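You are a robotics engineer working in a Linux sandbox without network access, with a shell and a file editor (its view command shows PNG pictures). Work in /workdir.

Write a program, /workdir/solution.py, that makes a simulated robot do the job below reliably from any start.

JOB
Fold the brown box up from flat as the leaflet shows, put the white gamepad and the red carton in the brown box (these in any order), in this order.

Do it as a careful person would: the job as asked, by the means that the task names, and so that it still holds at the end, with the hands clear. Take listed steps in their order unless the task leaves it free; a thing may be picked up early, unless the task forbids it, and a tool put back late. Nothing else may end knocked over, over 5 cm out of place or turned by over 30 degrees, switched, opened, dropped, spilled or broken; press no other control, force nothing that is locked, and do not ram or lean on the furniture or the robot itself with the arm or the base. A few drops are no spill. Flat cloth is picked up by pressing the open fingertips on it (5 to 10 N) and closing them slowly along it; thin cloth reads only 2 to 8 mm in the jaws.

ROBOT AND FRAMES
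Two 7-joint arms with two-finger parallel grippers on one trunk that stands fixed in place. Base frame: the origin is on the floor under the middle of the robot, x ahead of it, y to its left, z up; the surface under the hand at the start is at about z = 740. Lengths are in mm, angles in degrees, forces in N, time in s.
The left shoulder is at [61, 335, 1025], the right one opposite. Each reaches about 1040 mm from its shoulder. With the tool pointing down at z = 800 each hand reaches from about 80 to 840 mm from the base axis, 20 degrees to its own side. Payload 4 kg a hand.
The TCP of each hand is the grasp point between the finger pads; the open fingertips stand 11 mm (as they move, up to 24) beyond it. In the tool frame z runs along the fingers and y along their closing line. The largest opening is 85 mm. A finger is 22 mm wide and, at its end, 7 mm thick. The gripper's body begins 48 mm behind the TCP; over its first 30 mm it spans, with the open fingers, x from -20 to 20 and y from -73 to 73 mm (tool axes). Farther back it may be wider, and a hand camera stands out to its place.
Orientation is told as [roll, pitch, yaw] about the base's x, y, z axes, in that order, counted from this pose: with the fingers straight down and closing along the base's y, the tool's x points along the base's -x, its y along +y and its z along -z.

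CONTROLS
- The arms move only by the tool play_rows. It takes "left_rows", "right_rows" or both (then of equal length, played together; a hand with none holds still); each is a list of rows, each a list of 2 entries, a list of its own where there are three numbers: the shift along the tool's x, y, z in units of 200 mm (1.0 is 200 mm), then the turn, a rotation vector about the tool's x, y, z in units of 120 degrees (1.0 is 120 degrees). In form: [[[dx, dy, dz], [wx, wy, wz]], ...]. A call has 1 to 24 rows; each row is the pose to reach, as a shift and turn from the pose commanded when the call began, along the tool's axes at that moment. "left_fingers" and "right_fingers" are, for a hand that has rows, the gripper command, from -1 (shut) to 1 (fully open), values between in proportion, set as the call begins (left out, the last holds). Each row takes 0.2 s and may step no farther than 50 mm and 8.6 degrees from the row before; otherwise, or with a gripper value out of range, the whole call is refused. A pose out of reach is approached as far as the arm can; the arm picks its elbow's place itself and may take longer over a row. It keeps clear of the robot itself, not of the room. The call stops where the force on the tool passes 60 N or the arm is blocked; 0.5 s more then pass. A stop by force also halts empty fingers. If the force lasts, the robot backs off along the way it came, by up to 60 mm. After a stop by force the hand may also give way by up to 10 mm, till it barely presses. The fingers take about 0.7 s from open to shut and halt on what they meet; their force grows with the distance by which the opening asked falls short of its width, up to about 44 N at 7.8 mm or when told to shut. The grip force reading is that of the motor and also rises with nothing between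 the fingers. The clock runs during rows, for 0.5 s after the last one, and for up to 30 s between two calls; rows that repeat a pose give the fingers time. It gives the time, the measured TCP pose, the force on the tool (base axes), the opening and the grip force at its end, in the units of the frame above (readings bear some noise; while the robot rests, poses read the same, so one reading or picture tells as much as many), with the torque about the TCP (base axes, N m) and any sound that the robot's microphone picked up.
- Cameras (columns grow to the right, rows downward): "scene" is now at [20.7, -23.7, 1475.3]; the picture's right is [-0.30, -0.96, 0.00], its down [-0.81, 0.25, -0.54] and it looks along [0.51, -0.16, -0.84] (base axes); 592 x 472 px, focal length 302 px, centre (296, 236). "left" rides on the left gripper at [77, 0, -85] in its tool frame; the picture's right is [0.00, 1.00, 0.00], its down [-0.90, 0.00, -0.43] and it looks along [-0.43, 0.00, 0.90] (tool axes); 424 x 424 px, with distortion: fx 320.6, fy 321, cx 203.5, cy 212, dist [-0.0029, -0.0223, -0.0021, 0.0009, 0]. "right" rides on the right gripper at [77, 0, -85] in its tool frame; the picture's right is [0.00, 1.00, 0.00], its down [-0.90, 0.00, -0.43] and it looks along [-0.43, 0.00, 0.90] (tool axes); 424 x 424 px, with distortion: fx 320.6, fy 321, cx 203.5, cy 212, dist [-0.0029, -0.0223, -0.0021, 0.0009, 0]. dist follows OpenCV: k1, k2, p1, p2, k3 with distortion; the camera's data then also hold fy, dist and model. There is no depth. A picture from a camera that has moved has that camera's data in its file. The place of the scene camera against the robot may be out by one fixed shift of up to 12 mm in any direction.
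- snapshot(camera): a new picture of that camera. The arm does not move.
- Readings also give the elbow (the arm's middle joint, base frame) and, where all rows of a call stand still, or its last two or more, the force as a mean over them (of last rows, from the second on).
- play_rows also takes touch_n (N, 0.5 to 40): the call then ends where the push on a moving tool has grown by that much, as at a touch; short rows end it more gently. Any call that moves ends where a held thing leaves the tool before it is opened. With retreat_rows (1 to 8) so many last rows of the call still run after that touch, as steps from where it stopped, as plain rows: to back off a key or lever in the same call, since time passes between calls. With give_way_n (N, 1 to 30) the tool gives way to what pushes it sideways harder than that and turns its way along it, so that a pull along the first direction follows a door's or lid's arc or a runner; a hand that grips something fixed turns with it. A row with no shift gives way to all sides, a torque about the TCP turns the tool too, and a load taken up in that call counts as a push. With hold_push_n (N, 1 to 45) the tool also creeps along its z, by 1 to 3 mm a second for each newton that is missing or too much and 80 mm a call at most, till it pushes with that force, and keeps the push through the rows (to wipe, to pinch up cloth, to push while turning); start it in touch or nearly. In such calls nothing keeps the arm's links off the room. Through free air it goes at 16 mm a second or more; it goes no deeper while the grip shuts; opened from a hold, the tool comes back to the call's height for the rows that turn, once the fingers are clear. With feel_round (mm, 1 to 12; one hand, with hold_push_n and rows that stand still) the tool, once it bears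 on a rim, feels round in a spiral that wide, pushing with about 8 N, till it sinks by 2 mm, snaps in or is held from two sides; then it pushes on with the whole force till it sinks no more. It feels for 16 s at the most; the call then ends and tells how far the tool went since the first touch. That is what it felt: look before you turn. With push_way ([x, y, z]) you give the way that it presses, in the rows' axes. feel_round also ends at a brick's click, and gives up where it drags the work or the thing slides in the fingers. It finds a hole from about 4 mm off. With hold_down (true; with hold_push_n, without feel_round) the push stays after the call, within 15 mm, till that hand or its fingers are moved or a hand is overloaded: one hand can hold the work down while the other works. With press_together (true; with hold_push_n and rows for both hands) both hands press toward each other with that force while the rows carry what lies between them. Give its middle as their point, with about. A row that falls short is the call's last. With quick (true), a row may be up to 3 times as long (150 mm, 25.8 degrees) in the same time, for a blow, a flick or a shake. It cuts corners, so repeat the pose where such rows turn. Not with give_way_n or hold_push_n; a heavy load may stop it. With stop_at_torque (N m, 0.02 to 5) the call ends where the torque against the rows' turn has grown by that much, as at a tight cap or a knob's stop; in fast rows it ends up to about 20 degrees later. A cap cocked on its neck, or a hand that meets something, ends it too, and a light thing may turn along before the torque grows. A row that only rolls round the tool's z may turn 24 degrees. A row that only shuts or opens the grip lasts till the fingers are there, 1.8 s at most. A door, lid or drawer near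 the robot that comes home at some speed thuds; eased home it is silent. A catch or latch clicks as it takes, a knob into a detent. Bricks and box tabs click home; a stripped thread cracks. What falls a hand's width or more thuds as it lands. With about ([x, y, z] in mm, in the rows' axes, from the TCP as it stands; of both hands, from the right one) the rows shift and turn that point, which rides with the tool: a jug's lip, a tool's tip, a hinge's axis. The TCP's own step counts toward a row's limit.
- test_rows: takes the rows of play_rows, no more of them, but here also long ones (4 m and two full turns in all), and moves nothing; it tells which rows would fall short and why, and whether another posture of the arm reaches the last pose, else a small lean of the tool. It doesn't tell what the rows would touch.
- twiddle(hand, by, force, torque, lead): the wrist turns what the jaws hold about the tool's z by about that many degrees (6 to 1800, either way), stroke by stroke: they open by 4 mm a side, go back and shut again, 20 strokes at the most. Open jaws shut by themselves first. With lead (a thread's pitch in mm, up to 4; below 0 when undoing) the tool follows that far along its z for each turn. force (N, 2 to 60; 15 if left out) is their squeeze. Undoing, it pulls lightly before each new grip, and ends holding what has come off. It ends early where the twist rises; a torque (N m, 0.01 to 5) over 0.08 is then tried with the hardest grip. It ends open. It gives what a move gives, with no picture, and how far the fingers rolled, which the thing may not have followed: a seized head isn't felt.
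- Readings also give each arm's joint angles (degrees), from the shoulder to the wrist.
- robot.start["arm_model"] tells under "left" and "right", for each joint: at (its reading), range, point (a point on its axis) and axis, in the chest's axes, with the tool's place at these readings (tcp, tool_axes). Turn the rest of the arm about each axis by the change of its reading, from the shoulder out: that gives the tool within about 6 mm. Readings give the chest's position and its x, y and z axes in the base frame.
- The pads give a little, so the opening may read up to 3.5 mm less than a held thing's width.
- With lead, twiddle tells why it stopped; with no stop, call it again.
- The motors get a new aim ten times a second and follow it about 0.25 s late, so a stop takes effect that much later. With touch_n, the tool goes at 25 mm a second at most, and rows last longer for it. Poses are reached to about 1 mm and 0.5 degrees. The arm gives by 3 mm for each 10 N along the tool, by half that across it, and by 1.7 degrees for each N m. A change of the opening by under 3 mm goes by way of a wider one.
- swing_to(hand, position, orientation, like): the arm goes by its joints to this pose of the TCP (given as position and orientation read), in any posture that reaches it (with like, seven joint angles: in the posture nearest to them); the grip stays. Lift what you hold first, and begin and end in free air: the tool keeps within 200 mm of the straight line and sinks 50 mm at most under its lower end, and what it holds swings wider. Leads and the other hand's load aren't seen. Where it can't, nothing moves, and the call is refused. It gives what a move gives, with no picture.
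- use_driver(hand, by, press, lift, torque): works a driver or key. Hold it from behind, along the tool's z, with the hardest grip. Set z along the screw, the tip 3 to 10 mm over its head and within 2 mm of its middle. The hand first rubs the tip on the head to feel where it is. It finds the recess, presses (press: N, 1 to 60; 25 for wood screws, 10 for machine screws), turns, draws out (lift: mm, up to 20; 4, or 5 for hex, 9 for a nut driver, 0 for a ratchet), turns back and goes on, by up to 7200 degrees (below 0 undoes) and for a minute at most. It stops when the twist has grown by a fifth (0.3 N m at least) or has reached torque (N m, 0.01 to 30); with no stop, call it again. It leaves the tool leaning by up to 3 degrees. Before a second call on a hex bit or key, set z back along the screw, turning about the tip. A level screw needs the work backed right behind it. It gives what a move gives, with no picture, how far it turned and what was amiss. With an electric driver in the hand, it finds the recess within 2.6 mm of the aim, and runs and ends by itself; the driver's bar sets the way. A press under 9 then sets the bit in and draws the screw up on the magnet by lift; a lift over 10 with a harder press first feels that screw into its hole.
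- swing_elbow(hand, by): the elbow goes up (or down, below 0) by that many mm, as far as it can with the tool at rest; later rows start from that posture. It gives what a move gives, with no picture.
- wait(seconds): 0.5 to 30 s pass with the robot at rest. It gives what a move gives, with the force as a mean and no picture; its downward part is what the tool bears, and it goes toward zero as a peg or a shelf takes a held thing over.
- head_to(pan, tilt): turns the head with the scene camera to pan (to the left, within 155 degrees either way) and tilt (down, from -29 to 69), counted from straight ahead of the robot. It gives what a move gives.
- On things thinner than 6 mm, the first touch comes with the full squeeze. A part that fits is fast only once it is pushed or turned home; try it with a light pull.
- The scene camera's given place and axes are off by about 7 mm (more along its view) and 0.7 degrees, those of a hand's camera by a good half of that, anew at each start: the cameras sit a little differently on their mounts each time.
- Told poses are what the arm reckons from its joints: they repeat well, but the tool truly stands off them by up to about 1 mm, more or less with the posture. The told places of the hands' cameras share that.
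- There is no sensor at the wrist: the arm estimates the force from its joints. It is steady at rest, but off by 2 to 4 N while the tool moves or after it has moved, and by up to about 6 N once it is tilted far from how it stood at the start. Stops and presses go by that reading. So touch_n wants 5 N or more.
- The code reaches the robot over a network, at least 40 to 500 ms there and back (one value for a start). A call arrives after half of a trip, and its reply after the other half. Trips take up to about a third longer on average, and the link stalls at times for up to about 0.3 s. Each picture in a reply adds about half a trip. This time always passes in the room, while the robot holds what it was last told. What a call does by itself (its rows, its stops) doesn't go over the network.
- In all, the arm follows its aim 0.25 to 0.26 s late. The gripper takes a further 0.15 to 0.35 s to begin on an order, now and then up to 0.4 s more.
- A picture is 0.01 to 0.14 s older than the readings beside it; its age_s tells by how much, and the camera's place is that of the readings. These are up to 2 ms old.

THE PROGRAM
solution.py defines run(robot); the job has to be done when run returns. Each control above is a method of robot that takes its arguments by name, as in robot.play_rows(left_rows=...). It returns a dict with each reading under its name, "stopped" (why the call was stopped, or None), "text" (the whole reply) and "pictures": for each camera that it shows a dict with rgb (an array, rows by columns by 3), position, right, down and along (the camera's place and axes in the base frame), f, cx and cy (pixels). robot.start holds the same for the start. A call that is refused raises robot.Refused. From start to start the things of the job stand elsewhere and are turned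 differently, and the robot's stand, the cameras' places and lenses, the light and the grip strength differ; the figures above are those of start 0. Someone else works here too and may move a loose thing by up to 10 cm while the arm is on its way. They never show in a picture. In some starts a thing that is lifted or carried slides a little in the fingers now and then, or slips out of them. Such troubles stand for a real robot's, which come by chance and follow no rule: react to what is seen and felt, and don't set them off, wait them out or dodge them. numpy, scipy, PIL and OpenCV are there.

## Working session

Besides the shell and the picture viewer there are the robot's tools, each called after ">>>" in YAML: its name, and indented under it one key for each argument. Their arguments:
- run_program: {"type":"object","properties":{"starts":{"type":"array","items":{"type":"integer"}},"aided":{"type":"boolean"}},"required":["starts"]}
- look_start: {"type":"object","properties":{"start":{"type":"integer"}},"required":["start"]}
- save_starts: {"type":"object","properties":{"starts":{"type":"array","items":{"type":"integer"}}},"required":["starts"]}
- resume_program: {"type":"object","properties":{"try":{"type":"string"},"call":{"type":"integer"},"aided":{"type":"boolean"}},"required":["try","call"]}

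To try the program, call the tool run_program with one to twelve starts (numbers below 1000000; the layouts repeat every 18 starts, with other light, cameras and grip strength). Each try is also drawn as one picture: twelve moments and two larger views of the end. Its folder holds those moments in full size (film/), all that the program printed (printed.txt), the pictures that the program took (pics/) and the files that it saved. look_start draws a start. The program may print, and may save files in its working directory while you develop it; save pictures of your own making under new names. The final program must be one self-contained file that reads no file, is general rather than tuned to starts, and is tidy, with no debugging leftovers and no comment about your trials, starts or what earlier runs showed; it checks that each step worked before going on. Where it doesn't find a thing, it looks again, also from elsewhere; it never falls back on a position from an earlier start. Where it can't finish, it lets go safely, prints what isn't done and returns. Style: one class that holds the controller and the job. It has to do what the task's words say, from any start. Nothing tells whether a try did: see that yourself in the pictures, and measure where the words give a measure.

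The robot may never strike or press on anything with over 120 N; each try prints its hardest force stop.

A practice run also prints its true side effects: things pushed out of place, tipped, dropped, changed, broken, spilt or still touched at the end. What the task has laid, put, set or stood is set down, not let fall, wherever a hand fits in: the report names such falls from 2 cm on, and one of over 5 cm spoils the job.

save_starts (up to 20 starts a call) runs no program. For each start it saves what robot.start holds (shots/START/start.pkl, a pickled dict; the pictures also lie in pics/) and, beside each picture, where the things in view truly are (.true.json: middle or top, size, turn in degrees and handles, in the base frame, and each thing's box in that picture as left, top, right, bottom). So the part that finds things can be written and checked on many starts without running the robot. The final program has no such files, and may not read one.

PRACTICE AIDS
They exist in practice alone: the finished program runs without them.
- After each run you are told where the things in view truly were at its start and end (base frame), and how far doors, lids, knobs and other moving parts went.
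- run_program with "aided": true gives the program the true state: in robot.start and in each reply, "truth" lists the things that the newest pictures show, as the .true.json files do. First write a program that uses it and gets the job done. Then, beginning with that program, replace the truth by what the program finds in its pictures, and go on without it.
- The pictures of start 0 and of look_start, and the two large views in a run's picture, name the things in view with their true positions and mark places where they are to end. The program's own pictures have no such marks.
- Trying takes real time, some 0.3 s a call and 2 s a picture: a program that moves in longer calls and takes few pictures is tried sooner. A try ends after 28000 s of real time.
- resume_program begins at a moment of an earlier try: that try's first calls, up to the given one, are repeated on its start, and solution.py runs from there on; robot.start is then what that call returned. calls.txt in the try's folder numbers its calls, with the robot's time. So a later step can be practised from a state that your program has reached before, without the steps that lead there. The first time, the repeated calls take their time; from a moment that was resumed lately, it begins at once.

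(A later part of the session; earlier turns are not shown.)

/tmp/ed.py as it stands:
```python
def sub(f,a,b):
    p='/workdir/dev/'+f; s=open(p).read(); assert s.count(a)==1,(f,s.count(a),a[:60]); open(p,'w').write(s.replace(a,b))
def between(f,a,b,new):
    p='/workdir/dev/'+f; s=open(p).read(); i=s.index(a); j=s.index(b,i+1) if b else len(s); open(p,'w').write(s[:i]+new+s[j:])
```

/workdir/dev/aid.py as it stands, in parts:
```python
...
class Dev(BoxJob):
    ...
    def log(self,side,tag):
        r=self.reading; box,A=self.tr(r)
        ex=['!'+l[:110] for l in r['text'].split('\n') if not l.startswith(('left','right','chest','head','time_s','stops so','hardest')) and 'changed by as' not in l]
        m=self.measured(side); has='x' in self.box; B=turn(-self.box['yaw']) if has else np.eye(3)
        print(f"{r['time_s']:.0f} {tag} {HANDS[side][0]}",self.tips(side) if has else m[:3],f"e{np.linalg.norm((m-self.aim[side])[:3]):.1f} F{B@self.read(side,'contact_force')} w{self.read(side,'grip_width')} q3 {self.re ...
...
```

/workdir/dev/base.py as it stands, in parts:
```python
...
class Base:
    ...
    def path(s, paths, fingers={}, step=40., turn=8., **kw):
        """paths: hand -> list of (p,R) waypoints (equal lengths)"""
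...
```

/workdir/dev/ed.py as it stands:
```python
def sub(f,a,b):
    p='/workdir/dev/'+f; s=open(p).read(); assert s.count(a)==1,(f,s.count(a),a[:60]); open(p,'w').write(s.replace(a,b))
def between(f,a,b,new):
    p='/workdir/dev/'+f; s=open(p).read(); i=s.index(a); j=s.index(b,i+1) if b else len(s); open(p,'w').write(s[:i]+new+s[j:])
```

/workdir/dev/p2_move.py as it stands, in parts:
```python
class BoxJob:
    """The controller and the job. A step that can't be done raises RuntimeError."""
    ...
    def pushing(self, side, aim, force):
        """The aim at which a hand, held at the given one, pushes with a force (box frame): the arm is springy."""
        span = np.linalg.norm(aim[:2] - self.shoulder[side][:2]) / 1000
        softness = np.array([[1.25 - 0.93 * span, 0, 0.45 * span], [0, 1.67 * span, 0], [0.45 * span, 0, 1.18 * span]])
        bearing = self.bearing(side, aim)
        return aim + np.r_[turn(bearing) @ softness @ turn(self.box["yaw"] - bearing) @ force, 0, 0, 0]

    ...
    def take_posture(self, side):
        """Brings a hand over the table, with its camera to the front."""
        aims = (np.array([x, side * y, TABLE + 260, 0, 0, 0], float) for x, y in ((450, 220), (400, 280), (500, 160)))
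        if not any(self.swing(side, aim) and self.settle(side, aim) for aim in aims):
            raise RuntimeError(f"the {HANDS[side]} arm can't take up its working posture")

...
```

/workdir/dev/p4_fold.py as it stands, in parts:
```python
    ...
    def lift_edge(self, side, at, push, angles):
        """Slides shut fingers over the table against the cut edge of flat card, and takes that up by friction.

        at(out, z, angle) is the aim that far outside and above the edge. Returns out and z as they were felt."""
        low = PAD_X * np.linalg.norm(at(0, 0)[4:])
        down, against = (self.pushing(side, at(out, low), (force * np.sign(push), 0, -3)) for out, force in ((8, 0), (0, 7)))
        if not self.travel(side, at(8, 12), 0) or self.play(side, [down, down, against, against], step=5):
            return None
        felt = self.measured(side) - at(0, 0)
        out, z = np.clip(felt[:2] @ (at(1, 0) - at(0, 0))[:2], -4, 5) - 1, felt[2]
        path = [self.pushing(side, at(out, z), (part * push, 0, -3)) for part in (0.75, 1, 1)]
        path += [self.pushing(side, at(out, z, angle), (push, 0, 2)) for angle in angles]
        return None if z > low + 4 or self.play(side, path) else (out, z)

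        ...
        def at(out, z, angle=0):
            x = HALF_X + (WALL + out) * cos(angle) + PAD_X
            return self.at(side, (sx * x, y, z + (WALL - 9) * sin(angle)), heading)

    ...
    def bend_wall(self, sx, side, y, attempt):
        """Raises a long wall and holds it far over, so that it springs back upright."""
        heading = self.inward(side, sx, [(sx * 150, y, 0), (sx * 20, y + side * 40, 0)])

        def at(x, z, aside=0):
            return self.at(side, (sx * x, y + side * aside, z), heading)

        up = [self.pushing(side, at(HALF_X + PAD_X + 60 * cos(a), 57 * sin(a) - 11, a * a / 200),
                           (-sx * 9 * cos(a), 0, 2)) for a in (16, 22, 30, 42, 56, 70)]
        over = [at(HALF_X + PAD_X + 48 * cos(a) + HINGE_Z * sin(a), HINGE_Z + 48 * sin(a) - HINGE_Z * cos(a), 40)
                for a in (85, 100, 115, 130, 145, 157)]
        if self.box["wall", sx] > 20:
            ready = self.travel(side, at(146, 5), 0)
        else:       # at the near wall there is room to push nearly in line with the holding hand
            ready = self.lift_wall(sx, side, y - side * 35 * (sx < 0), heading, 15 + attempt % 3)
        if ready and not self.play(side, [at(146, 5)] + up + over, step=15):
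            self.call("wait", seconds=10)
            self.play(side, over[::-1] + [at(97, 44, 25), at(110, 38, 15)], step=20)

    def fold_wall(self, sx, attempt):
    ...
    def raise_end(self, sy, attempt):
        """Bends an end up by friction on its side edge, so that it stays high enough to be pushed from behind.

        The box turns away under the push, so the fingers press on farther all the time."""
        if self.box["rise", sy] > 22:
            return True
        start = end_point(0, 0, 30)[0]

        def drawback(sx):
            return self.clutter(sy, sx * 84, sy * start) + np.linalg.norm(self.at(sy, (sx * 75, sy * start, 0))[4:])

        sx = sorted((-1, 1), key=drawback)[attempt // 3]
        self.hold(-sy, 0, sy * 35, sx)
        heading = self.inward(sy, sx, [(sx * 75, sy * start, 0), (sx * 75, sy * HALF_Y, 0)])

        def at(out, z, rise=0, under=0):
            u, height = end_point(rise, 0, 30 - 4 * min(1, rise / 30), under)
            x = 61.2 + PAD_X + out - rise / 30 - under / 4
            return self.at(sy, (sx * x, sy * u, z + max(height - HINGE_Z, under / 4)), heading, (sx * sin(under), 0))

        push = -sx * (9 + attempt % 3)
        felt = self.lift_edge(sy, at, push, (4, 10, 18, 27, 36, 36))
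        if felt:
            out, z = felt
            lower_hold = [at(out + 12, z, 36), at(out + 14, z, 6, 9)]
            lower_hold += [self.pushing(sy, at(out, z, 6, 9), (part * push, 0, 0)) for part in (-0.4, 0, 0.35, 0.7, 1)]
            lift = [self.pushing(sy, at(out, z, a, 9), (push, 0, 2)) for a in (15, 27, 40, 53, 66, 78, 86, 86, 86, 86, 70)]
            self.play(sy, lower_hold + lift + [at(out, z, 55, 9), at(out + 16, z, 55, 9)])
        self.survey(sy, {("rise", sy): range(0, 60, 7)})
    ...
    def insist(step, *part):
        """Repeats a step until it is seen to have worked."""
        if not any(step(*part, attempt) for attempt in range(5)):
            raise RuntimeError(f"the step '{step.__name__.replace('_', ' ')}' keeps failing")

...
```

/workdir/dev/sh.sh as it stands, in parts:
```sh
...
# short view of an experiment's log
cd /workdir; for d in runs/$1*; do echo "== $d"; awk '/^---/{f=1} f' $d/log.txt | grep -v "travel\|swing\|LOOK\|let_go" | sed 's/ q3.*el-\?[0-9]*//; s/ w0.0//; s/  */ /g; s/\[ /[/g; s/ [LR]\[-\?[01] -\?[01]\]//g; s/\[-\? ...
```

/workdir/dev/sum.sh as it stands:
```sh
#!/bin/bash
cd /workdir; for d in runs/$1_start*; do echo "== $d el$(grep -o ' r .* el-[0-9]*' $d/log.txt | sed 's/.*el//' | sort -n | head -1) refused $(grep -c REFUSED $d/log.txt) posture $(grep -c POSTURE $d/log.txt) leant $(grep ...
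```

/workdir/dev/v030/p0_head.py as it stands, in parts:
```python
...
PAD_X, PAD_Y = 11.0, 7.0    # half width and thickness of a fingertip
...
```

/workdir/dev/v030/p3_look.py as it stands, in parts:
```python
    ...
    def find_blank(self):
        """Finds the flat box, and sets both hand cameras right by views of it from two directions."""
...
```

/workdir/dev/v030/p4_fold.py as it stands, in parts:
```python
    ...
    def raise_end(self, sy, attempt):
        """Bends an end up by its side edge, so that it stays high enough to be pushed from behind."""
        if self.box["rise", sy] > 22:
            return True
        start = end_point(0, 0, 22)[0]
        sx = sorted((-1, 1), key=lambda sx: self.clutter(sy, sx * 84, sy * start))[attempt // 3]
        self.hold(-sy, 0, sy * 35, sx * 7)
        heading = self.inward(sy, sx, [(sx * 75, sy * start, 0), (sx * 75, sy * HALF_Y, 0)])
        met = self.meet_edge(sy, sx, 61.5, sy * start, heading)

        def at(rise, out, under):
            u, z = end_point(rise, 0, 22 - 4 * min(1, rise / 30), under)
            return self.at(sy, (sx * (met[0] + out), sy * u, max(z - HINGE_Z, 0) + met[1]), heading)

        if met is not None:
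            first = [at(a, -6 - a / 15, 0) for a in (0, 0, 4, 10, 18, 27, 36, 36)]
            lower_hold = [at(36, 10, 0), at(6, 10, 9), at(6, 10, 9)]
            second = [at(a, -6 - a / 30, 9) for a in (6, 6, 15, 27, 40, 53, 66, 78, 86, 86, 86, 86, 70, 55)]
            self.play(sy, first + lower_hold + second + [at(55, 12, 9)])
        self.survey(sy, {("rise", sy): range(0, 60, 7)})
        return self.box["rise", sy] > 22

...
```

```bash
cd /workdir; mkdir -p dev/v039; cp dev/p?_*.py dev/v039/; dev/sum.sh 039; awk '/STEP square_wall \(-1/{f=1} f' runs/039_start51/log.txt | grep -v "travel\|swing\|let_go\|settle" | sed 's/ w0.0//; s/  */ /g; s/\[ /[/g; s/ R\[9[0-9] 9[0-9]\]//g; s/F8[0-9] N8[0-9] //g; s/ el-\?[0-9]*//' | cut -c1-175 | head -70
```

```text
== runs/039_start40 el-355 refused 0 posture 0 leant 0: put_in ('white gamepad', 0) t531; Done: the box is folded up and both things lie in it. 
== runs/039_start41 el-388 refused 0 posture 3 leant 0: raise_end (-1, 0) t453; Done: the box is folded up and both things lie in it. 
== runs/039_start45 el-361 refused 0 posture 0 leant 0: fold_wall (-1, 0) t69;fold_wall (-1, 1) t118;fold_wall (-1, 2) t154;raise_end (1, 0) t507; Done: the box is folded up and both things lie in it. 
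== runs/039_start51 el-320 refused 0 posture 0 leant 0: raise_end (1, 0) t370;raise_end (1, 1) t401;raise_end (1, 2) t433;raise_end (1, 3) t478;raise_end (1, 4) t515; Stopped: the step 'raise end' keeps failing Not done: the brown box is not folded up; the white gamepad is not in  
== runs/039_start54 el-319 refused 0 posture 0 leant 0: raise_end (1, 0) t364;raise_end (1, 1) t385;raise_end (-1, 0) t502; Done: the box is folded up and both things lie in it. 
== runs/039_start55 el-338 refused 1 posture 0 leant 0:  Done: the box is folded up and both things lie in it. 
== runs/039_start57 el-318 refused 0 posture 0 leant 0:  Done: the box is folded up and both things lie in it. 
== runs/039_start62 el-323 refused 0 posture 4 leant 0: raise_end (-1, 0) t372;raise_end (-1, 1) t426; Done: the box is folded up and both things lie in it. 
== runs/039_start68 el-328 refused 0 posture 0 leant 0: fold_wall (-1, 0) t81;raise_end (1, 0) t381; Done: the box is folded up and both things lie in it. 
== runs/039_start71 el-320 refused 0 posture 0 leant 0:  Done: the box is folded up and both things lie in it. 
STEP square_wall (-1, 1, 0) True t346
352 press r [0.2 35. 3.7] e30.8 F[5.8 -2.3 33.7] q3 11 q7 -137 L[91 92] [0.4 -0.4 0.2]
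353 press r [0.2 35. 3.7] e30.8 F[5.7 -2.3 33.6] q3 11 q7 -137 L[91 92] [0.4 -0.4 0.2]
 LOOK 18 l t353 s0.93 [0.8 -0.6 0.2] est F88 N90 L[93 85] true L[91 92]
361 lift_edge l [-73.3 207.4 -0.2] e5.4 F[-9.5 -0.4 5.3] q3 9 q7 28 L[91 92] [0.1 0.2 0.2]
364 lift_edge l [-71.3 188.4 56.4] e8.7 F[-9.9 2.5 -1. ] q3 9 q7 26 L[91 92|35 2 1] [0.8 -0.6 -0.8]
367 raise_end l [-65.6 196.8 35.5] e0.0 F[0.5 -0.1 1.1] q3 6 q7 32 L[91 92|13 1 1] [0. -1.2 -3.8] !stopped in row 12 (right hand): the force on the tool passed its limit at 60
 LOOK 19 l t370 s0.94 [0.4 0.3 -0.2] est F88 N90 L[92 84|14 0] true L[91 92|13 1 1]
STEP raise_end (1, 0) False t370
386 press r [-0.1 34.9 3.7] e30.7 F[6.5 -1.9 36.2] q3 8 q7 -144 L[91 92|13 1 1] [0.4 0.3 -0.2]
387 press r [-0.1 34.9 3.7] e30.7 F[6.7 -2.1 36.1] q3 8 q7 -144 L[91 92|13 1 1] [0.4 0.3 -0.2]
 LOOK 20 l t387 s0.93 [0.5 0.4 -0.2] est F88 N90 L[92 83|15 0] true L[91 92|13 1 1]
396 lift_edge l [-72.9 207.2 -0.2] e5.1 F[-10. -0.7 4.3] q3 9 q7 32 L[91 92|13 1 1] [-0.3 -0.3 -0.2]
398 lift_edge l [-69. 206.9 8.4] e0.0 F[0.8 -0.4 1.3] q3 9 q7 31 L[91 92|15 0 0] [-0.3 -0.3 -2.2] !stopped in row 6 (right hand): the force on the tool passed its limit at 60 
 LOOK 21 l t401 s0.93 [0.4 -0.1 -0. ] est L[92 83|16 0] true L[91 92|15 0 0]
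STEP raise_end (1, 1) False t401
418 press r [0.2 35. 3.5] e30.6 F[6.8 -2.4 36.5] q3 9 q7 -147 L[91 92|15 0 0] [0.4 -0.1 -0. ]
419 press r [0.1 35.1 3.5] e30.6 F[6.9 -2.5 36.5] q3 9 q7 -147 L[91 92|15 0 0] [0.4 -0.1 -0. ]
 LOOK 22 l t419 s0.93 [0.4 -0.4 -0.1] est L[92 83|16 0] true L[91 92|15 0 0]
428 lift_edge l [-72.8 207.1 -0.1] e5.1 F[-10.3 -0.9 4.8] q3 10 q7 34 L[91 92|15 0 0] [0.4 -0.4 -0.1]
430 lift_edge l [-65. 201.8 24.9] e0.0 F[1.3 1.2 0.6] q3 10 q7 33 L[91 92|15 1 1] [-0.3 0.3 -3.1] !stopped in row 7 (right hand): the force on the tool passed its limit at 60 
 LOOK 23 l t433 s0.92 [0.6 0.2 0. ] est L[92 82|16 0] true L[91 92|15 1 1]
STEP raise_end (1, 2) False t433
441 press r [-0.5 35.3 3.7] e29.8 F[-9.4 0. 36.1] q3 10 q7 -147 L[91 92|15 1 1] [0.6 0.2 0. ]
442 press r [-0.4 35.3 3.7] e29.8 F[-9.4 0. 35.9] q3 10 q7 -147 L[91 92|15 1 1] [0.6 0.2 0. ]
 LOOK 24 l t442 s0.95 [0.3 0. 0. ] est L[92 82|16 0] true L[91 92|15 1 1]
459 lift_edge l [73.7 208.4 2.1] e8.8 F[11.4 1.1 2.1] q3 11 q7 -150 L[91 92|14 1 1] [1.9 -1.3 2. ]
461 lift_edge l [65.6 188.7 56.9] e0.8 F[0.1 -0.1 -0.6] q3 11 q7 -152 L[91 92|14 1 1] [2.5 -0.5 3. ]
466 raise_end l [84.1 170.5 75. ] e0.6 F[-0.1 0.8 0. ] q3 14 q7 -155 L[91 92|14 1 0] [2.5 -0.5 3. ]
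 LOOK 25 l t478 s0.95 [0.1 -0.2 -0. ] est L[92 82|15 0] true L[91 92|14 1 0]
STEP raise_end (1, 3) False t478
496 lift_edge l [73.3 208.5 2. ] e8.3 F[10.1 1.4 2.5] q3 13 q7 -152 L[91 92|13 1 0] [0.8 -0.9 1. ]
498 lift_edge l [65.1 188.4 57.2] e0.5 F[0.3 0.4 -0.5] q3 13 q7 -154 L[91 92|14 1 1] [0.8 -0.9 2. ]
503 raise_end l [83.1 171. 74.1] e1.6 F[0.4 2. -2.1] q3 16 q7 -157 L[91 92|14 1 1] [0.8 -0.9 3. ]
 LOOK 26 l t515 s0.95 [0.5 0.2 0.1] est L[92 82|15 0] true L[91 92|14 1 1]
STEP raise_end (1, 4) False t515
Stopped: the step 'raise end' keeps failing
Not done: the brown box is not folded up; the white gamepad is not in the box; the red carton is not in the box
```

```bash
cd /workdir; for s in 40 41 45 54 55 57 62 68 71; do echo == $s; awk '/STEP square_wall \(-1/{f=1} f' runs/039_start$s/log.txt | grep " lift_edge \| raise_end [lr] " | sed 's/ w0.0//; s/  */ /g; s/\[ /[/g; s/ [LR]\[[89][0-9] [89][0-9]\]//g; s/F[89][0-9] N[89][0-9] //g; s/ q3.* el-\?[0-9]*//; s/ [LR]\[90 90|\(89\|90\) [0-9 ]*\]//; s/\[[89][0-9] [89][0-9]|/[/; s/the force on the tool passed its limit/FS/; s/lift_edge/le/; s/raise_end/re/' | cut -c1-110; done
```

```text
== 40
328 le l [-71.7 208.2 -1.3] e4.2 F[-6.3 -2.3 -0.1] [1. 1.3 0.2]
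331 le l [-67.1 188.6 55.4] e6.4 F[-8.3 4.3 -0.2] L[35 3 1] [1.2 0.3 -1.8]
336 re l [-82. 170.7 71.4] e0.8 F[1.7 0.5 -1.2] L[38 1 1] [1.2 0.3 -1.8]
426 le r [73.3 -208.8 -0.8] e7.8 F[11.6 0. 2. ] [2.2 1.6 0.1]
429 le r [70.4 -189.2 55.2] e7.4 F[8.1 -4.8 -0.1] R[33 3 2] [2.2 1.6 -0.9]
434 re r [84.7 -170.8 72.5] e0.6 F[-0.2 -0.2 1. ] R[38 1 1] [2.2 1.6 -1.9]
== 41
349 le l [-69.6 207.7 -0.5] e2.8 F[-4.4 0.2 1.4] [1.9 -3. -0.5]
351 le l [-66.6 187.9 55.9] e7.9 F[-9.2 4.1 -0.9] L[34 3 2] [2.1 -3.9 -1.5]
356 re l [-80.3 170.8 73.1] e0.5 F[0.1 -0.1 -1.6] L[38 1 1] [2.1 -3.9 -1.5]
438 le r [72.1 -208.4 -0.1] e7.0 F[11.2 -1.7 1.1] [2.9 0.7 -1.3]
440 le r [70. -208.6 -0. ] e0.0 F[-1.2 -0.3 2.8] [3.8 1. -2.3] !stopped in row 4 (left hand): FS at 60 N (the 
490 le r [73.5 -207.5 -0. ] e8.4 F[12.4 -2.8 0.3] [2.7 1. -0.1]
493 le r [69.2 -188.3 56.8] e7.0 F[13. -8.2 3. ] R[31 5 3] [3.6 1.3 -2.1]
498 re r [84.7 -170.9 73. ] e0.4 F[3.1 -1.5 1.9] R[38 1 1] [3.9 0.3 -3.1]
== 45
493 le l [76.5 207.5 -0.2] e0.0 F[0.3 -1.2 1.5] [1.4 -0.9 0.4] !stopped in row 8 (right hand): FS at 60 N (the
552 le l [74.8 209.3 -0.4] e9.8 F[10. 0.3 5.6] [1.7 0. -0.2]
555 le l [72. 188.1 55.4] e8.7 F[8.7 3.6 1.4] L[34 4 2] [2.6 -0.3 0.8]
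560 re l [85.9 171.5 73.3] e1.0 F[0. -0.9 1.5] L[39 1 1] [2.6 -0.3 1.8]
660 le r [-72.5 -208.2 -0.5] e4.8 F[-7.1 1.4 3.1] [0.8 2.5 0.5]
663 le r [-68.3 -188. 57.2] e6.3 F[-8.3 -1.3 -1.1] R[35 3 2] [-0.2 2.8 1.5]
668 re r [-82.9 -170.6 73.1] e0.6 F[-1.7 2.7 -0.1] R[38 1 1] [0.8 2.5 1.5]
== 54
348 le l [73.9 207.4 0. ] e8.5 F[10.2 0.3 2.6] [0.5 0. -0.1]
350 le l [66.2 185.4 55.3] e0.4 F[-1.2 0.7 0.3] L[0 1 1] [1.5 0.3 0.9]
355 re l [85. 170.4 72.2] e1.0 F[-1.8 -0.3 0.7] [1.5 0.3 0.9]
380 le l [-73.2 207.3 -0.1] e6.4 F[-12.4 0.6 6. ] [1. 0.4 0.2]
381 le l [-71.2 207.9 0.2] e0.0 F[-0.9 1.5 0.5] [-0.9 -0.1 -1.8] !stopped in row 5 (right hand): FS at 60 N (t
411 le l [-73.1 207.6 0. ] e6.3 F[-12. -1. 7.4] [0.3 0.3 0.2]
413 le l [-69.4 187.5 56.6] e8.8 F[-13. 3.3 2.6] L[36 2 0] R[91 92|1 0 0] [1.3 0.7 -0.8]
418 re l [-84. 170. 72.4] e1.0 F[-0.4 -0. 0. ] L[40 1 1] R[91 92|1 0 0] [1.3 0.7 -1.8]
496 le r [-73.6 -207.9 0. ] e6.3 F[-10.7 -0.7 3.4] [-0.1 0.7 -0.4]
498 le r [-71.5 -207.6 0.5] e0.0 F[-0. -0.8 1.9] [-0.4 1.6 1.6] !stopped in row 5 (left hand): FS at 60 N (the
529 le r [73.9 -208.5 0.1] e8.4 F[12. -2.1 3.9] [0.8 0.8 0.3]
531 le r [70.5 -188.3 57. ] e7.1 F[12. -3.5 1.6] R[36 2 1] [1.5 2.1 -1.7]
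536 re r [84.6 -170.8 73.6] e0.5 F[0.8 -0.2 0.9] R[39 1 1] [1.8 1.1 -1.7]
== 55
347 le r [-73.9 -207.9 0.5] e6.7 F[-11.6 1.3 7.9] [0.7 -0.8 -0.7]
349 le r [-71.9 -189. 57.1] e8.9 F[-11.2 -1.1 0.7] R[34 3 1] [0.7 -0.8 0.3]
354 re r [-84.5 -170.7 73.3] e0.6 F[0.8 1.3 -0.2] R[39 1 1] [0.7 -0.8 1.3]
442 le l [75.7 208.3 -0.1] e9.0 F[9.6 1.6 1.6] [1.5 0.1 -0.2]
444 le l [73.8 188.4 56.2] e7.3 F[9.3 4.2 -0.9] L[35 2 1] [1.5 0.1 -0.2]
449 re l [86. 170.2 73.4] e0.7 F[-0.1 1.6 0.1] L[39 1 1] [1.5 0.1 0.8]
== 57
393 le l [74.4 207.5 -0.7] e8.7 F[12.3 1.6 1.9] [1.2 -0.8 -0.5]
396 le l [71.9 187.6 56.5] e5.7 F[10.7 3.8 1. ] L[33 5 4] [2. -0.3 1.5]
401 re l [86. 170.3 73.5] e1.2 F[1.5 1.1 0.5] L[39 1 1] [2. -0.3 1.5]
503 le r [-72.5 -208.3 -0.4] e4.9 F[-11.3 2.5 2.6] [0.6 0.5 -0.1]
506 le r [-70.5 -188.4 56.1] e7.7 F[-11. -4.4 -0.9] R[34 3 2] [1. 1.9 0.9]
511 re r [-83.8 -171.6 72.6] e1.1 F[1. 1.5 -0.3] R[38 1 1] [1.4 1. 0.9]
== 62
357 le r [73.7 -208.5 -0.5] e8.2 F[9.5 -2.1 1.7] [2.7 2.2 -0.4]
359 le r [71.9 -208.6 0.7] e0.0 F[1. -1.9 -0.5] [2.8 3.2 -1.4] !stopped in row 5 (left hand): FS at 60 N (the 
407 le r [74.7 -208.2 -0.3] e9.2 F[11.7 -1.7 3.5] [1.4 2.3 -0.5]
410 le r [71.6 -188.8 56.6] e7.7 F[10.5 -2.7 0.5] R[34 4 2] [1.4 2.3 -1.5]
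413 re r [67.8 -185.9 51.8] e0.0 F[-1. 0.5 1. ] R[18 1 1] [0.7 5.4 -2.5] !stopped in row 13 (left hand): FS at
442 le r [-72.4 -207.5 -0.5] e6.1 F[-9.1 0.8 1.4] R[18 1 1] [0.9 1.7 -0.1]
445 le r [-65.7 -184.8 54.6] e6.4 F[-7. -0.8 -0.8] L[1 0 0] R[90 92|45 2 2] [1.9 1.7 1.9]
450 re r [-83.2 -170.5 72.1] e0.6 F[1.2 -0.6 -0.2] L[1 0 0] R[90 92|39 1 1] [1.9 1.7 1.9]
538 le l [75.6 208. 0.2] e10.3 F[12. 1.5 2.8] [2.2 1.1 0.2]
540 le l [73.7 188. 56.9] e7.7 F[10.6 4.8 -1.4] L[36 3 1] [2.2 1.1 0.2]
545 re l [87.1 170.6 72.7] e0.9 F[0.5 0.1 -1.4] L[39 1 1] [2.2 1.1 1.2]
== 68
377 le l [-71.7 207.7 -0.2] e4.2 F[-10.1 0.2 4.8] R[1 0 0] [2.3 0.5 -0.1]
378 le l [-70.4 207.5 -0.1] e0.0 F[0.1 -0.2 2.7] R[1 0 0] [1.3 0.1 -1.1] !stopped in row 5 (right hand): FS at
407 le l [-71.9 207.8 -0.5] e4.4 F[-9.7 0.5 7.1] [1.4 -0. 0.2]
410 le l [-61.8 184.8 58.6] e1.1 F[0.7 0.3 -0.9] L[8 1 0] R[90 92|1 0 0] [1.4 -0. -1.8]
414 re l [-82.5 170.7 72.8] e0.4 F[1.9 -1.5 0.4] L[38 1 1] R[90 92|1 0 0] [2.4 0.3 -1.8]
489 le r [-71.5 -209. -0.4] e4.5 F[-9.2 -2.4 3.9] [1.4 0.9 0.1]
492 le r [-69.1 -188.4 56.4] e7.9 F[-8.3 -7.8 0.7] R[34 3 2] [2.3 1.3 1.1]
497 re r [-82.3 -171.4 73. ] e0.9 F[2.3 -2.6 1. ] R[38 1 1] [2.3 1.3 1.1]
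== 71
355 le l [74.4 208.8 0. ] e8.9 F[12.1 1.4 3.2] [0.9 -0.6 0.3]
358 le l [72.4 188.4 56.8] e7.6 F[11.7 3.2 -0.4] L[35 3 1] [0.9 -0.6 0.3]
362 re l [85. 170.9 73. ] e0.5 F[1.6 -0.8 1.4] L[39 1 1] [1.1 0.4 1.3]
448 le r [-73.5 -207.3 0. ] e7.1 F[-9.8 1. 3.6] [-0.1 0.8 -0.3]
450 le r [-70.5 -187.6 56.2] e8.3 F[-8.8 -2.2 -1.6] R[35 2 1] [-0.1 0.8 0.7]
455 re r [-83.9 -171. 73.1] e0.7 F[1. -0.9 -1.9] R[39 1 1] [-0.1 0.8 0.7]
```

```bash
cd /workdir; for s in 45 68 51 40; do echo == $s; awk '/STEP fold_wall \(-1.*True/{exit} 1' runs/039_start$s/log.txt | grep " lift_edge \| bend_wall [lr] \| press [lr] " | sed 's/ w0.0//; s/  */ /g; s/\[ /[/g; s/ [LR]\[[-0-9 |]*\]//g; s/ q3.* el-\?[0-9]*//; s/the force on the tool passed its limit/FS/; s/lift_edge/le/' | cut -c1-110 | uniq -f1; done; grep -B22 "STEP put_in ('white gamepad', 0)" runs/039_start40/log.txt | sed 's/ w0.0//; s/  */ /g; s/\[ /[/g; s/ [LR]\[[-0-9 |]*\]//g; s/ q3.* el-\?[0-9]*//' | grep -v "travel\|swing" | cut -c1-170
```

```text
== 45
53 press l [35.3 22.2 3. ] e30.2 F[4.8 2.3 28.8] F0 N0 [0.3 2.1 0. ]
54 press l [35.2 22.3 3. ] e30.1 F[4.6 2.3 28.8] F0 N0 [0.3 2.1 0. ]
64 le r [-139.6 10.6 -0.4] e5.6 F[-6.9 3.4 2.4] F0 N0 [0.7 3.4 -0. ]
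66 le r [-136.7 9.9 2.8] e0.0 F[-0.9 0.5 1.8] F0 N0 [4.8 3.1 -0. ] !stopped in row 5 (left hand): FS at 60 N (
87 press l [35.3 23.7 2.2] e29.3 F[5.6 1.3 28.1] w1.1 F0 N0 [1.3 2.5 -0.7]
88 press l [35.2 23.6 2.2] e29.2 F[4.7 1.8 27.9] w1.1 F0 N0 [1.3 2.5 -0.7]
100 bend_wall r [-34.5 -64.9 21.6] e0.8 F[0.4 0.5 -1.8] F0 N0 [1.3 2.7 -0.7]
114 bend_wall r [-110.5 -39.8 37.5] e0.7 F[1.7 1.4 0.1] F0 N0 [1.3 2.7 -0.7]
128 le r [-139.1 9.5 -0.4] e5.1 F[-7.5 0.2 2.8] F0 N0 [1.6 3.3 -0.7]
130 le r [-102.7 9.7 44.4] e0.6 F[-0. 2.4 -0.2] F1 N5 [8.9 3. 0.3]
137 bend_wall r [-34.5 -65.1 21.2] e0.7 F[0.3 2.7 -1.3] F1 N6 [9.5 1.7 0.3]
150 bend_wall r [-109.7 -39.9 38.5] e0.6 F[0.4 1.5 -1.6] F1 N6 [8.6 2. 0.3]
161 press l [35.3 -1.5 2.2] e29.3 F[6.8 3.4 28. ] w1.1 F1 N6 [1.7 3.2 -0.8]
162 press l [35.2 -1.6 2.3] e29.3 F[6.1 2.7 28. ] w1.1 F1 N6 [1.7 3.2 -0.8]
172 le r [-138.4 -15.4 -0.4] e4.3 F[-6.9 2.5 2.1] F1 N6 [1.6 3.1 -0.8]
175 le r [-107.5 -15.8 44.4] e3.6 F[-6.9 1. 2.1] F1 N58 [4.8 3.1 -0.8]
182 bend_wall r [-36.5 -89.6 30. ] e9.1 F[-12.8 4.6 14.8] F1 N144 [4.5 2.1 -0.8]
196 bend_wall r [-110.1 -65.6 38.2] e0.6 F[0.6 0.8 0.4] F1 N88 [4.5 2.1 0.2]
== 68
48 press r [34.8 -21.9 2.8] e29.8 F[6.5 -2.6 32.2] F0 N0 [2.1 0.5 -0.2]
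49 press r [34.8 -21.9 2.8] e29.8 F[6.5 -2.7 32.5] F0 N0 [1.8 1.4 -0.2]
57 le l [-138.6 -9.7 -0.1] e4.8 F[-8.4 2.2 2.5] F0 N0 [2. -0.3 -0.2]
59 le l [-103.5 -10.2 44.1] e0.3 F[-0.6 0.8 -1.3] F1 N3 [5.5 -1.3 -0.2]
64 bend_wall l [-34.2 64.5 21.3] e0.6 F[-2.2 0.1 3.1] F1 N3 [5.5 -1.3 -0.2]
78 bend_wall l [-109.2 40. 37.7] e0.9 F[0.2 1.2 0.7] F1 N3 [4.2 -0.6 -0.2]
88 le l [-138.3 -9.7 -0.2] e4.4 F[-9.4 1.8 5.7] F1 N3 [1.9 -0.7 0. ]
91 le l [-106.3 -9.8 43.7] e3.7 F[-8.9 -1.4 4.1] F1 N60 [4.1 -1. 0. ]
96 bend_wall l [-36.7 64.5 29.2] e8.5 F[-12.4 0.6 17.6] F1 N144 [4.1 -1. 0. ]
110 bend_wall l [-109.8 39.5 37.8] e0.6 F[-0.6 1.8 0.7] F1 N88 [4.1 -1. 0. ]
== 51
50 press r [34.4 -22.3 1.9] e28.0 F[6. -1.7 35.1] F0 N0 [0.5 -0. 0.1]
51 press r [34.4 -22.3 1.9] e28.0 F[5.8 -1.6 34.9] F0 N0 [0.5 -0. 0.1]
60 le l [-140. -9.7 -0.2] e5.8 F[-9.4 0.2 3.3] F0 N0 [0.2 -0.7 0.1]
63 le l [-113.1 -9.1 49.7] e9.3 F[-17.6 1.3 14.2] F1 N51 [3. -0.9 0.1]
68 bend_wall l [-36.6 64. 29.8] e9.0 F[-12.3 -1.5 15.3] F1 N144 [3. -0.9 0.1]
82 bend_wall l [-109.7 40.6 38.5] e0.8 F[1.4 0.2 -0.1] F1 N88 [3. -0.9 -0.9]
== 40
46 press l [34.6 47.3 2. ] e29.0 F[8.1 0.2 29.7] F0 N0 [1.6 0.7 -0.2]
46 press l [34.6 47.3 2. ] e29.0 F[8.1 0.2 29.9] F0 N0 [1.6 0.7 -0.2]
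54 le r [-139.1 34.2 0.1] e5.9 F[-7. 0.6 1.7] F0 N0 [2. 1.4 -0.2]
56 le r [-112.1 34.5 51.4] e11.6 F[-15.2 -5.2 13.8] F0 N55 [2. 1.4 -0.2]
62 bend_wall r [-37.9 -38.6 30.6] e10.3 F[-9.4 -0.9 14.2] F0 N143 [2. 1.4 -0.2]
75 bend_wall r [-109.6 -15.4 38.5] e0.8 F[0.6 -0.2 1.2] F0 N87 [2. 1.4 -0.2]
 LOOK 26 r t501 s0.99 [1.2 2.4 0.4] est F88 N88 true F86 N87
 ITEM 27 white gamepad [741.6 -374.1 56. ] s0.76 ([725.0, -367.0, 752.0], 55.0, 0)
 ITEM 28 white gamepad [726.1 -367.5 54. ] s0.83 ([725.0, -367.0, 752.0], 55.0, 0)
518 lower r [188. -347.8 1.5] e0.5 F[0.5 -1. 1.2] w76.0 F86 N87 [1.2 2.4 0.4]
519 pick r [188. -347.8 1.6] e0.5 F[0.8 -0.1 0.5] w40.0 F86 N87 [1.2 2.4 0.4]
520 pick r [188. -347.8 1.5] e0.5 F[0.8 -0. 0.4] w76.0 F86 N87 [1.2 2.4 0.4]
 LOOK 30 r t528 s0.99 [1.1 3.2 0.4] est F88 N88 true F86 N87
STEP put_in ('white gamepad', 0) False t531
```

```bash
cd /workdir; cat > /tmp/e.py <<'EOF'
import sys; sys.path.insert(0,'/workdir/dev')
from ed import *
f='p4_fold.py'
sub(f,'''        down, against = (self.pushing(side, at(out, low), (force * np.sign(push), 0, -3)) for out, force in ((8, 0), (0, 7)))
''','''        down = self.pushing(side, at(8, low), (0, 0, -3))
        against = self.pushing(side, at(0, low), (math.copysign(6, push), 0, -3))
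''')
sub(f,', -4, 5) - 1, felt[2]',', -4, 5), felt[2]')
sub(f,'for part in (0.75, 1, 1)]','for part in (0.8, 1, 1)]')
sub(f,'if self.box["wall", sx] > 20:','if self.box["wall", sx] > 50:')
sub(f,'heading, 15 + attempt % 3)','heading, (16, 17.5, 15)[attempt % 3])')
sub(f,'''pushed from behind.

        The box turns away under the push, so the fingers press on farther all the time."""''','''pushed from behind."""''')
sub(f,'sx = sorted((-1, 1), key=drawback)[attempt // 3]','sx = sorted((-1, 1), key=drawback)[attempt // 3 % 2]')
sub(f,'x = 61.2 + PAD_X + out - rise / 30 - under / 4','x = 61.2 + PAD_X + out - rise / 60 - under / 8')
sub(f,'push = -sx * (9 + attempt % 3)','push = -sx * (8, 9.5, 7)[attempt % 3]      # a harder one turns the box under the holding hand')
sub(f,'for attempt in range(5)):','for attempt in range(8)):')
EOF
python3 /tmp/e.py
cat > dev/x2.py <<'EOF'
class Dev2(Dev):
    def play(self,side,aims,*a,**k):
        by=traceback.extract_stack(limit=2)[0].name
        if by=='bend_wall': return 'x'
        if by=='raise_end' :
            for part in (aims[:15],aims[15:]):
                r=BoxJob.play(self,side,part); self.log(side,by)
                if r: break
            return r
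        r=BoxJob.play(self,side,aims,*a,**k)
        if k.get('hold_down') or by=='lift_edge' or r: self.log(side,by)
        if by=='lift_edge' and not k: self.log(-side,'holder')
        return r
def run(robot):
    out=sys.stdout; sys.stdout=open('log.txt','w',buffering=1)
    e=Dev2(robot)
    try:
        for side in SIDES: e.take_posture(side)
        e.find_blank()
        print('---')
        for sy in SIDES: e.raise_end(sy,0)
        e.fold_wall(-1,0)
    except Exception as x:
        traceback.print_exc(file=sys.stdout)
    sys.stdout=out
EOF
grep -n "attempt" dev/p4_fold.py dev/p5_items.py | cut -c1-170; dev/mk.sh < dev/x2.py
```

```text
dev/p4_fold.py:79:    def bend_wall(self, sx, side, y, attempt):
dev/p4_fold.py:93:            ready = self.lift_wall(sx, side, y - side * 35 * (sx < 0), heading, (16, 17.5, 15)[attempt % 3])
dev/p4_fold.py:98:    def fold_wall(self, sx, attempt):
dev/p4_fold.py:104:        side, y = sorted(((side, side * y) for side in SIDES for y in (0, 25, 50)), key=drawback)[attempt // 3]
dev/p4_fold.py:106:        self.bend_wall(sx, side, y, attempt)
dev/p4_fold.py:111:    def fold_ear(self, sx, sy, attempt):
dev/p4_fold.py:118:            self.call("wait", seconds=3 + 2 * attempt)
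dev/p4_fold.py:125:    def square_wall(self, sx, side, attempt):
dev/p4_fold.py:128:        deepest = -4 - attempt
dev/p4_fold.py:136:        return self.box["wall", sx] > 85 - attempt
dev/p4_fold.py:138:    def raise_end(self, sy, attempt):
dev/p4_fold.py:147:        sx = sorted((-1, 1), key=drawback)[attempt // 3 % 2]
dev/p4_fold.py:156:        push = -sx * (8, 9.5, 7)[attempt % 3]      # a harder one turns the box under the holding hand
dev/p4_fold.py:217:    def lock_end(self, sy, attempt):
dev/p4_fold.py:223:                if attempt or self.box["wall", sx] < 84:
dev/p4_fold.py:235:                self.play(sy, [above - (21 + attempt) * UP] * 8 + [above], step=5)
dev/p4_fold.py:243:        if not any(step(*part, attempt) for attempt in range(8)):
dev/p5_items.py:104:    def put_in(self, name, attempt):
```

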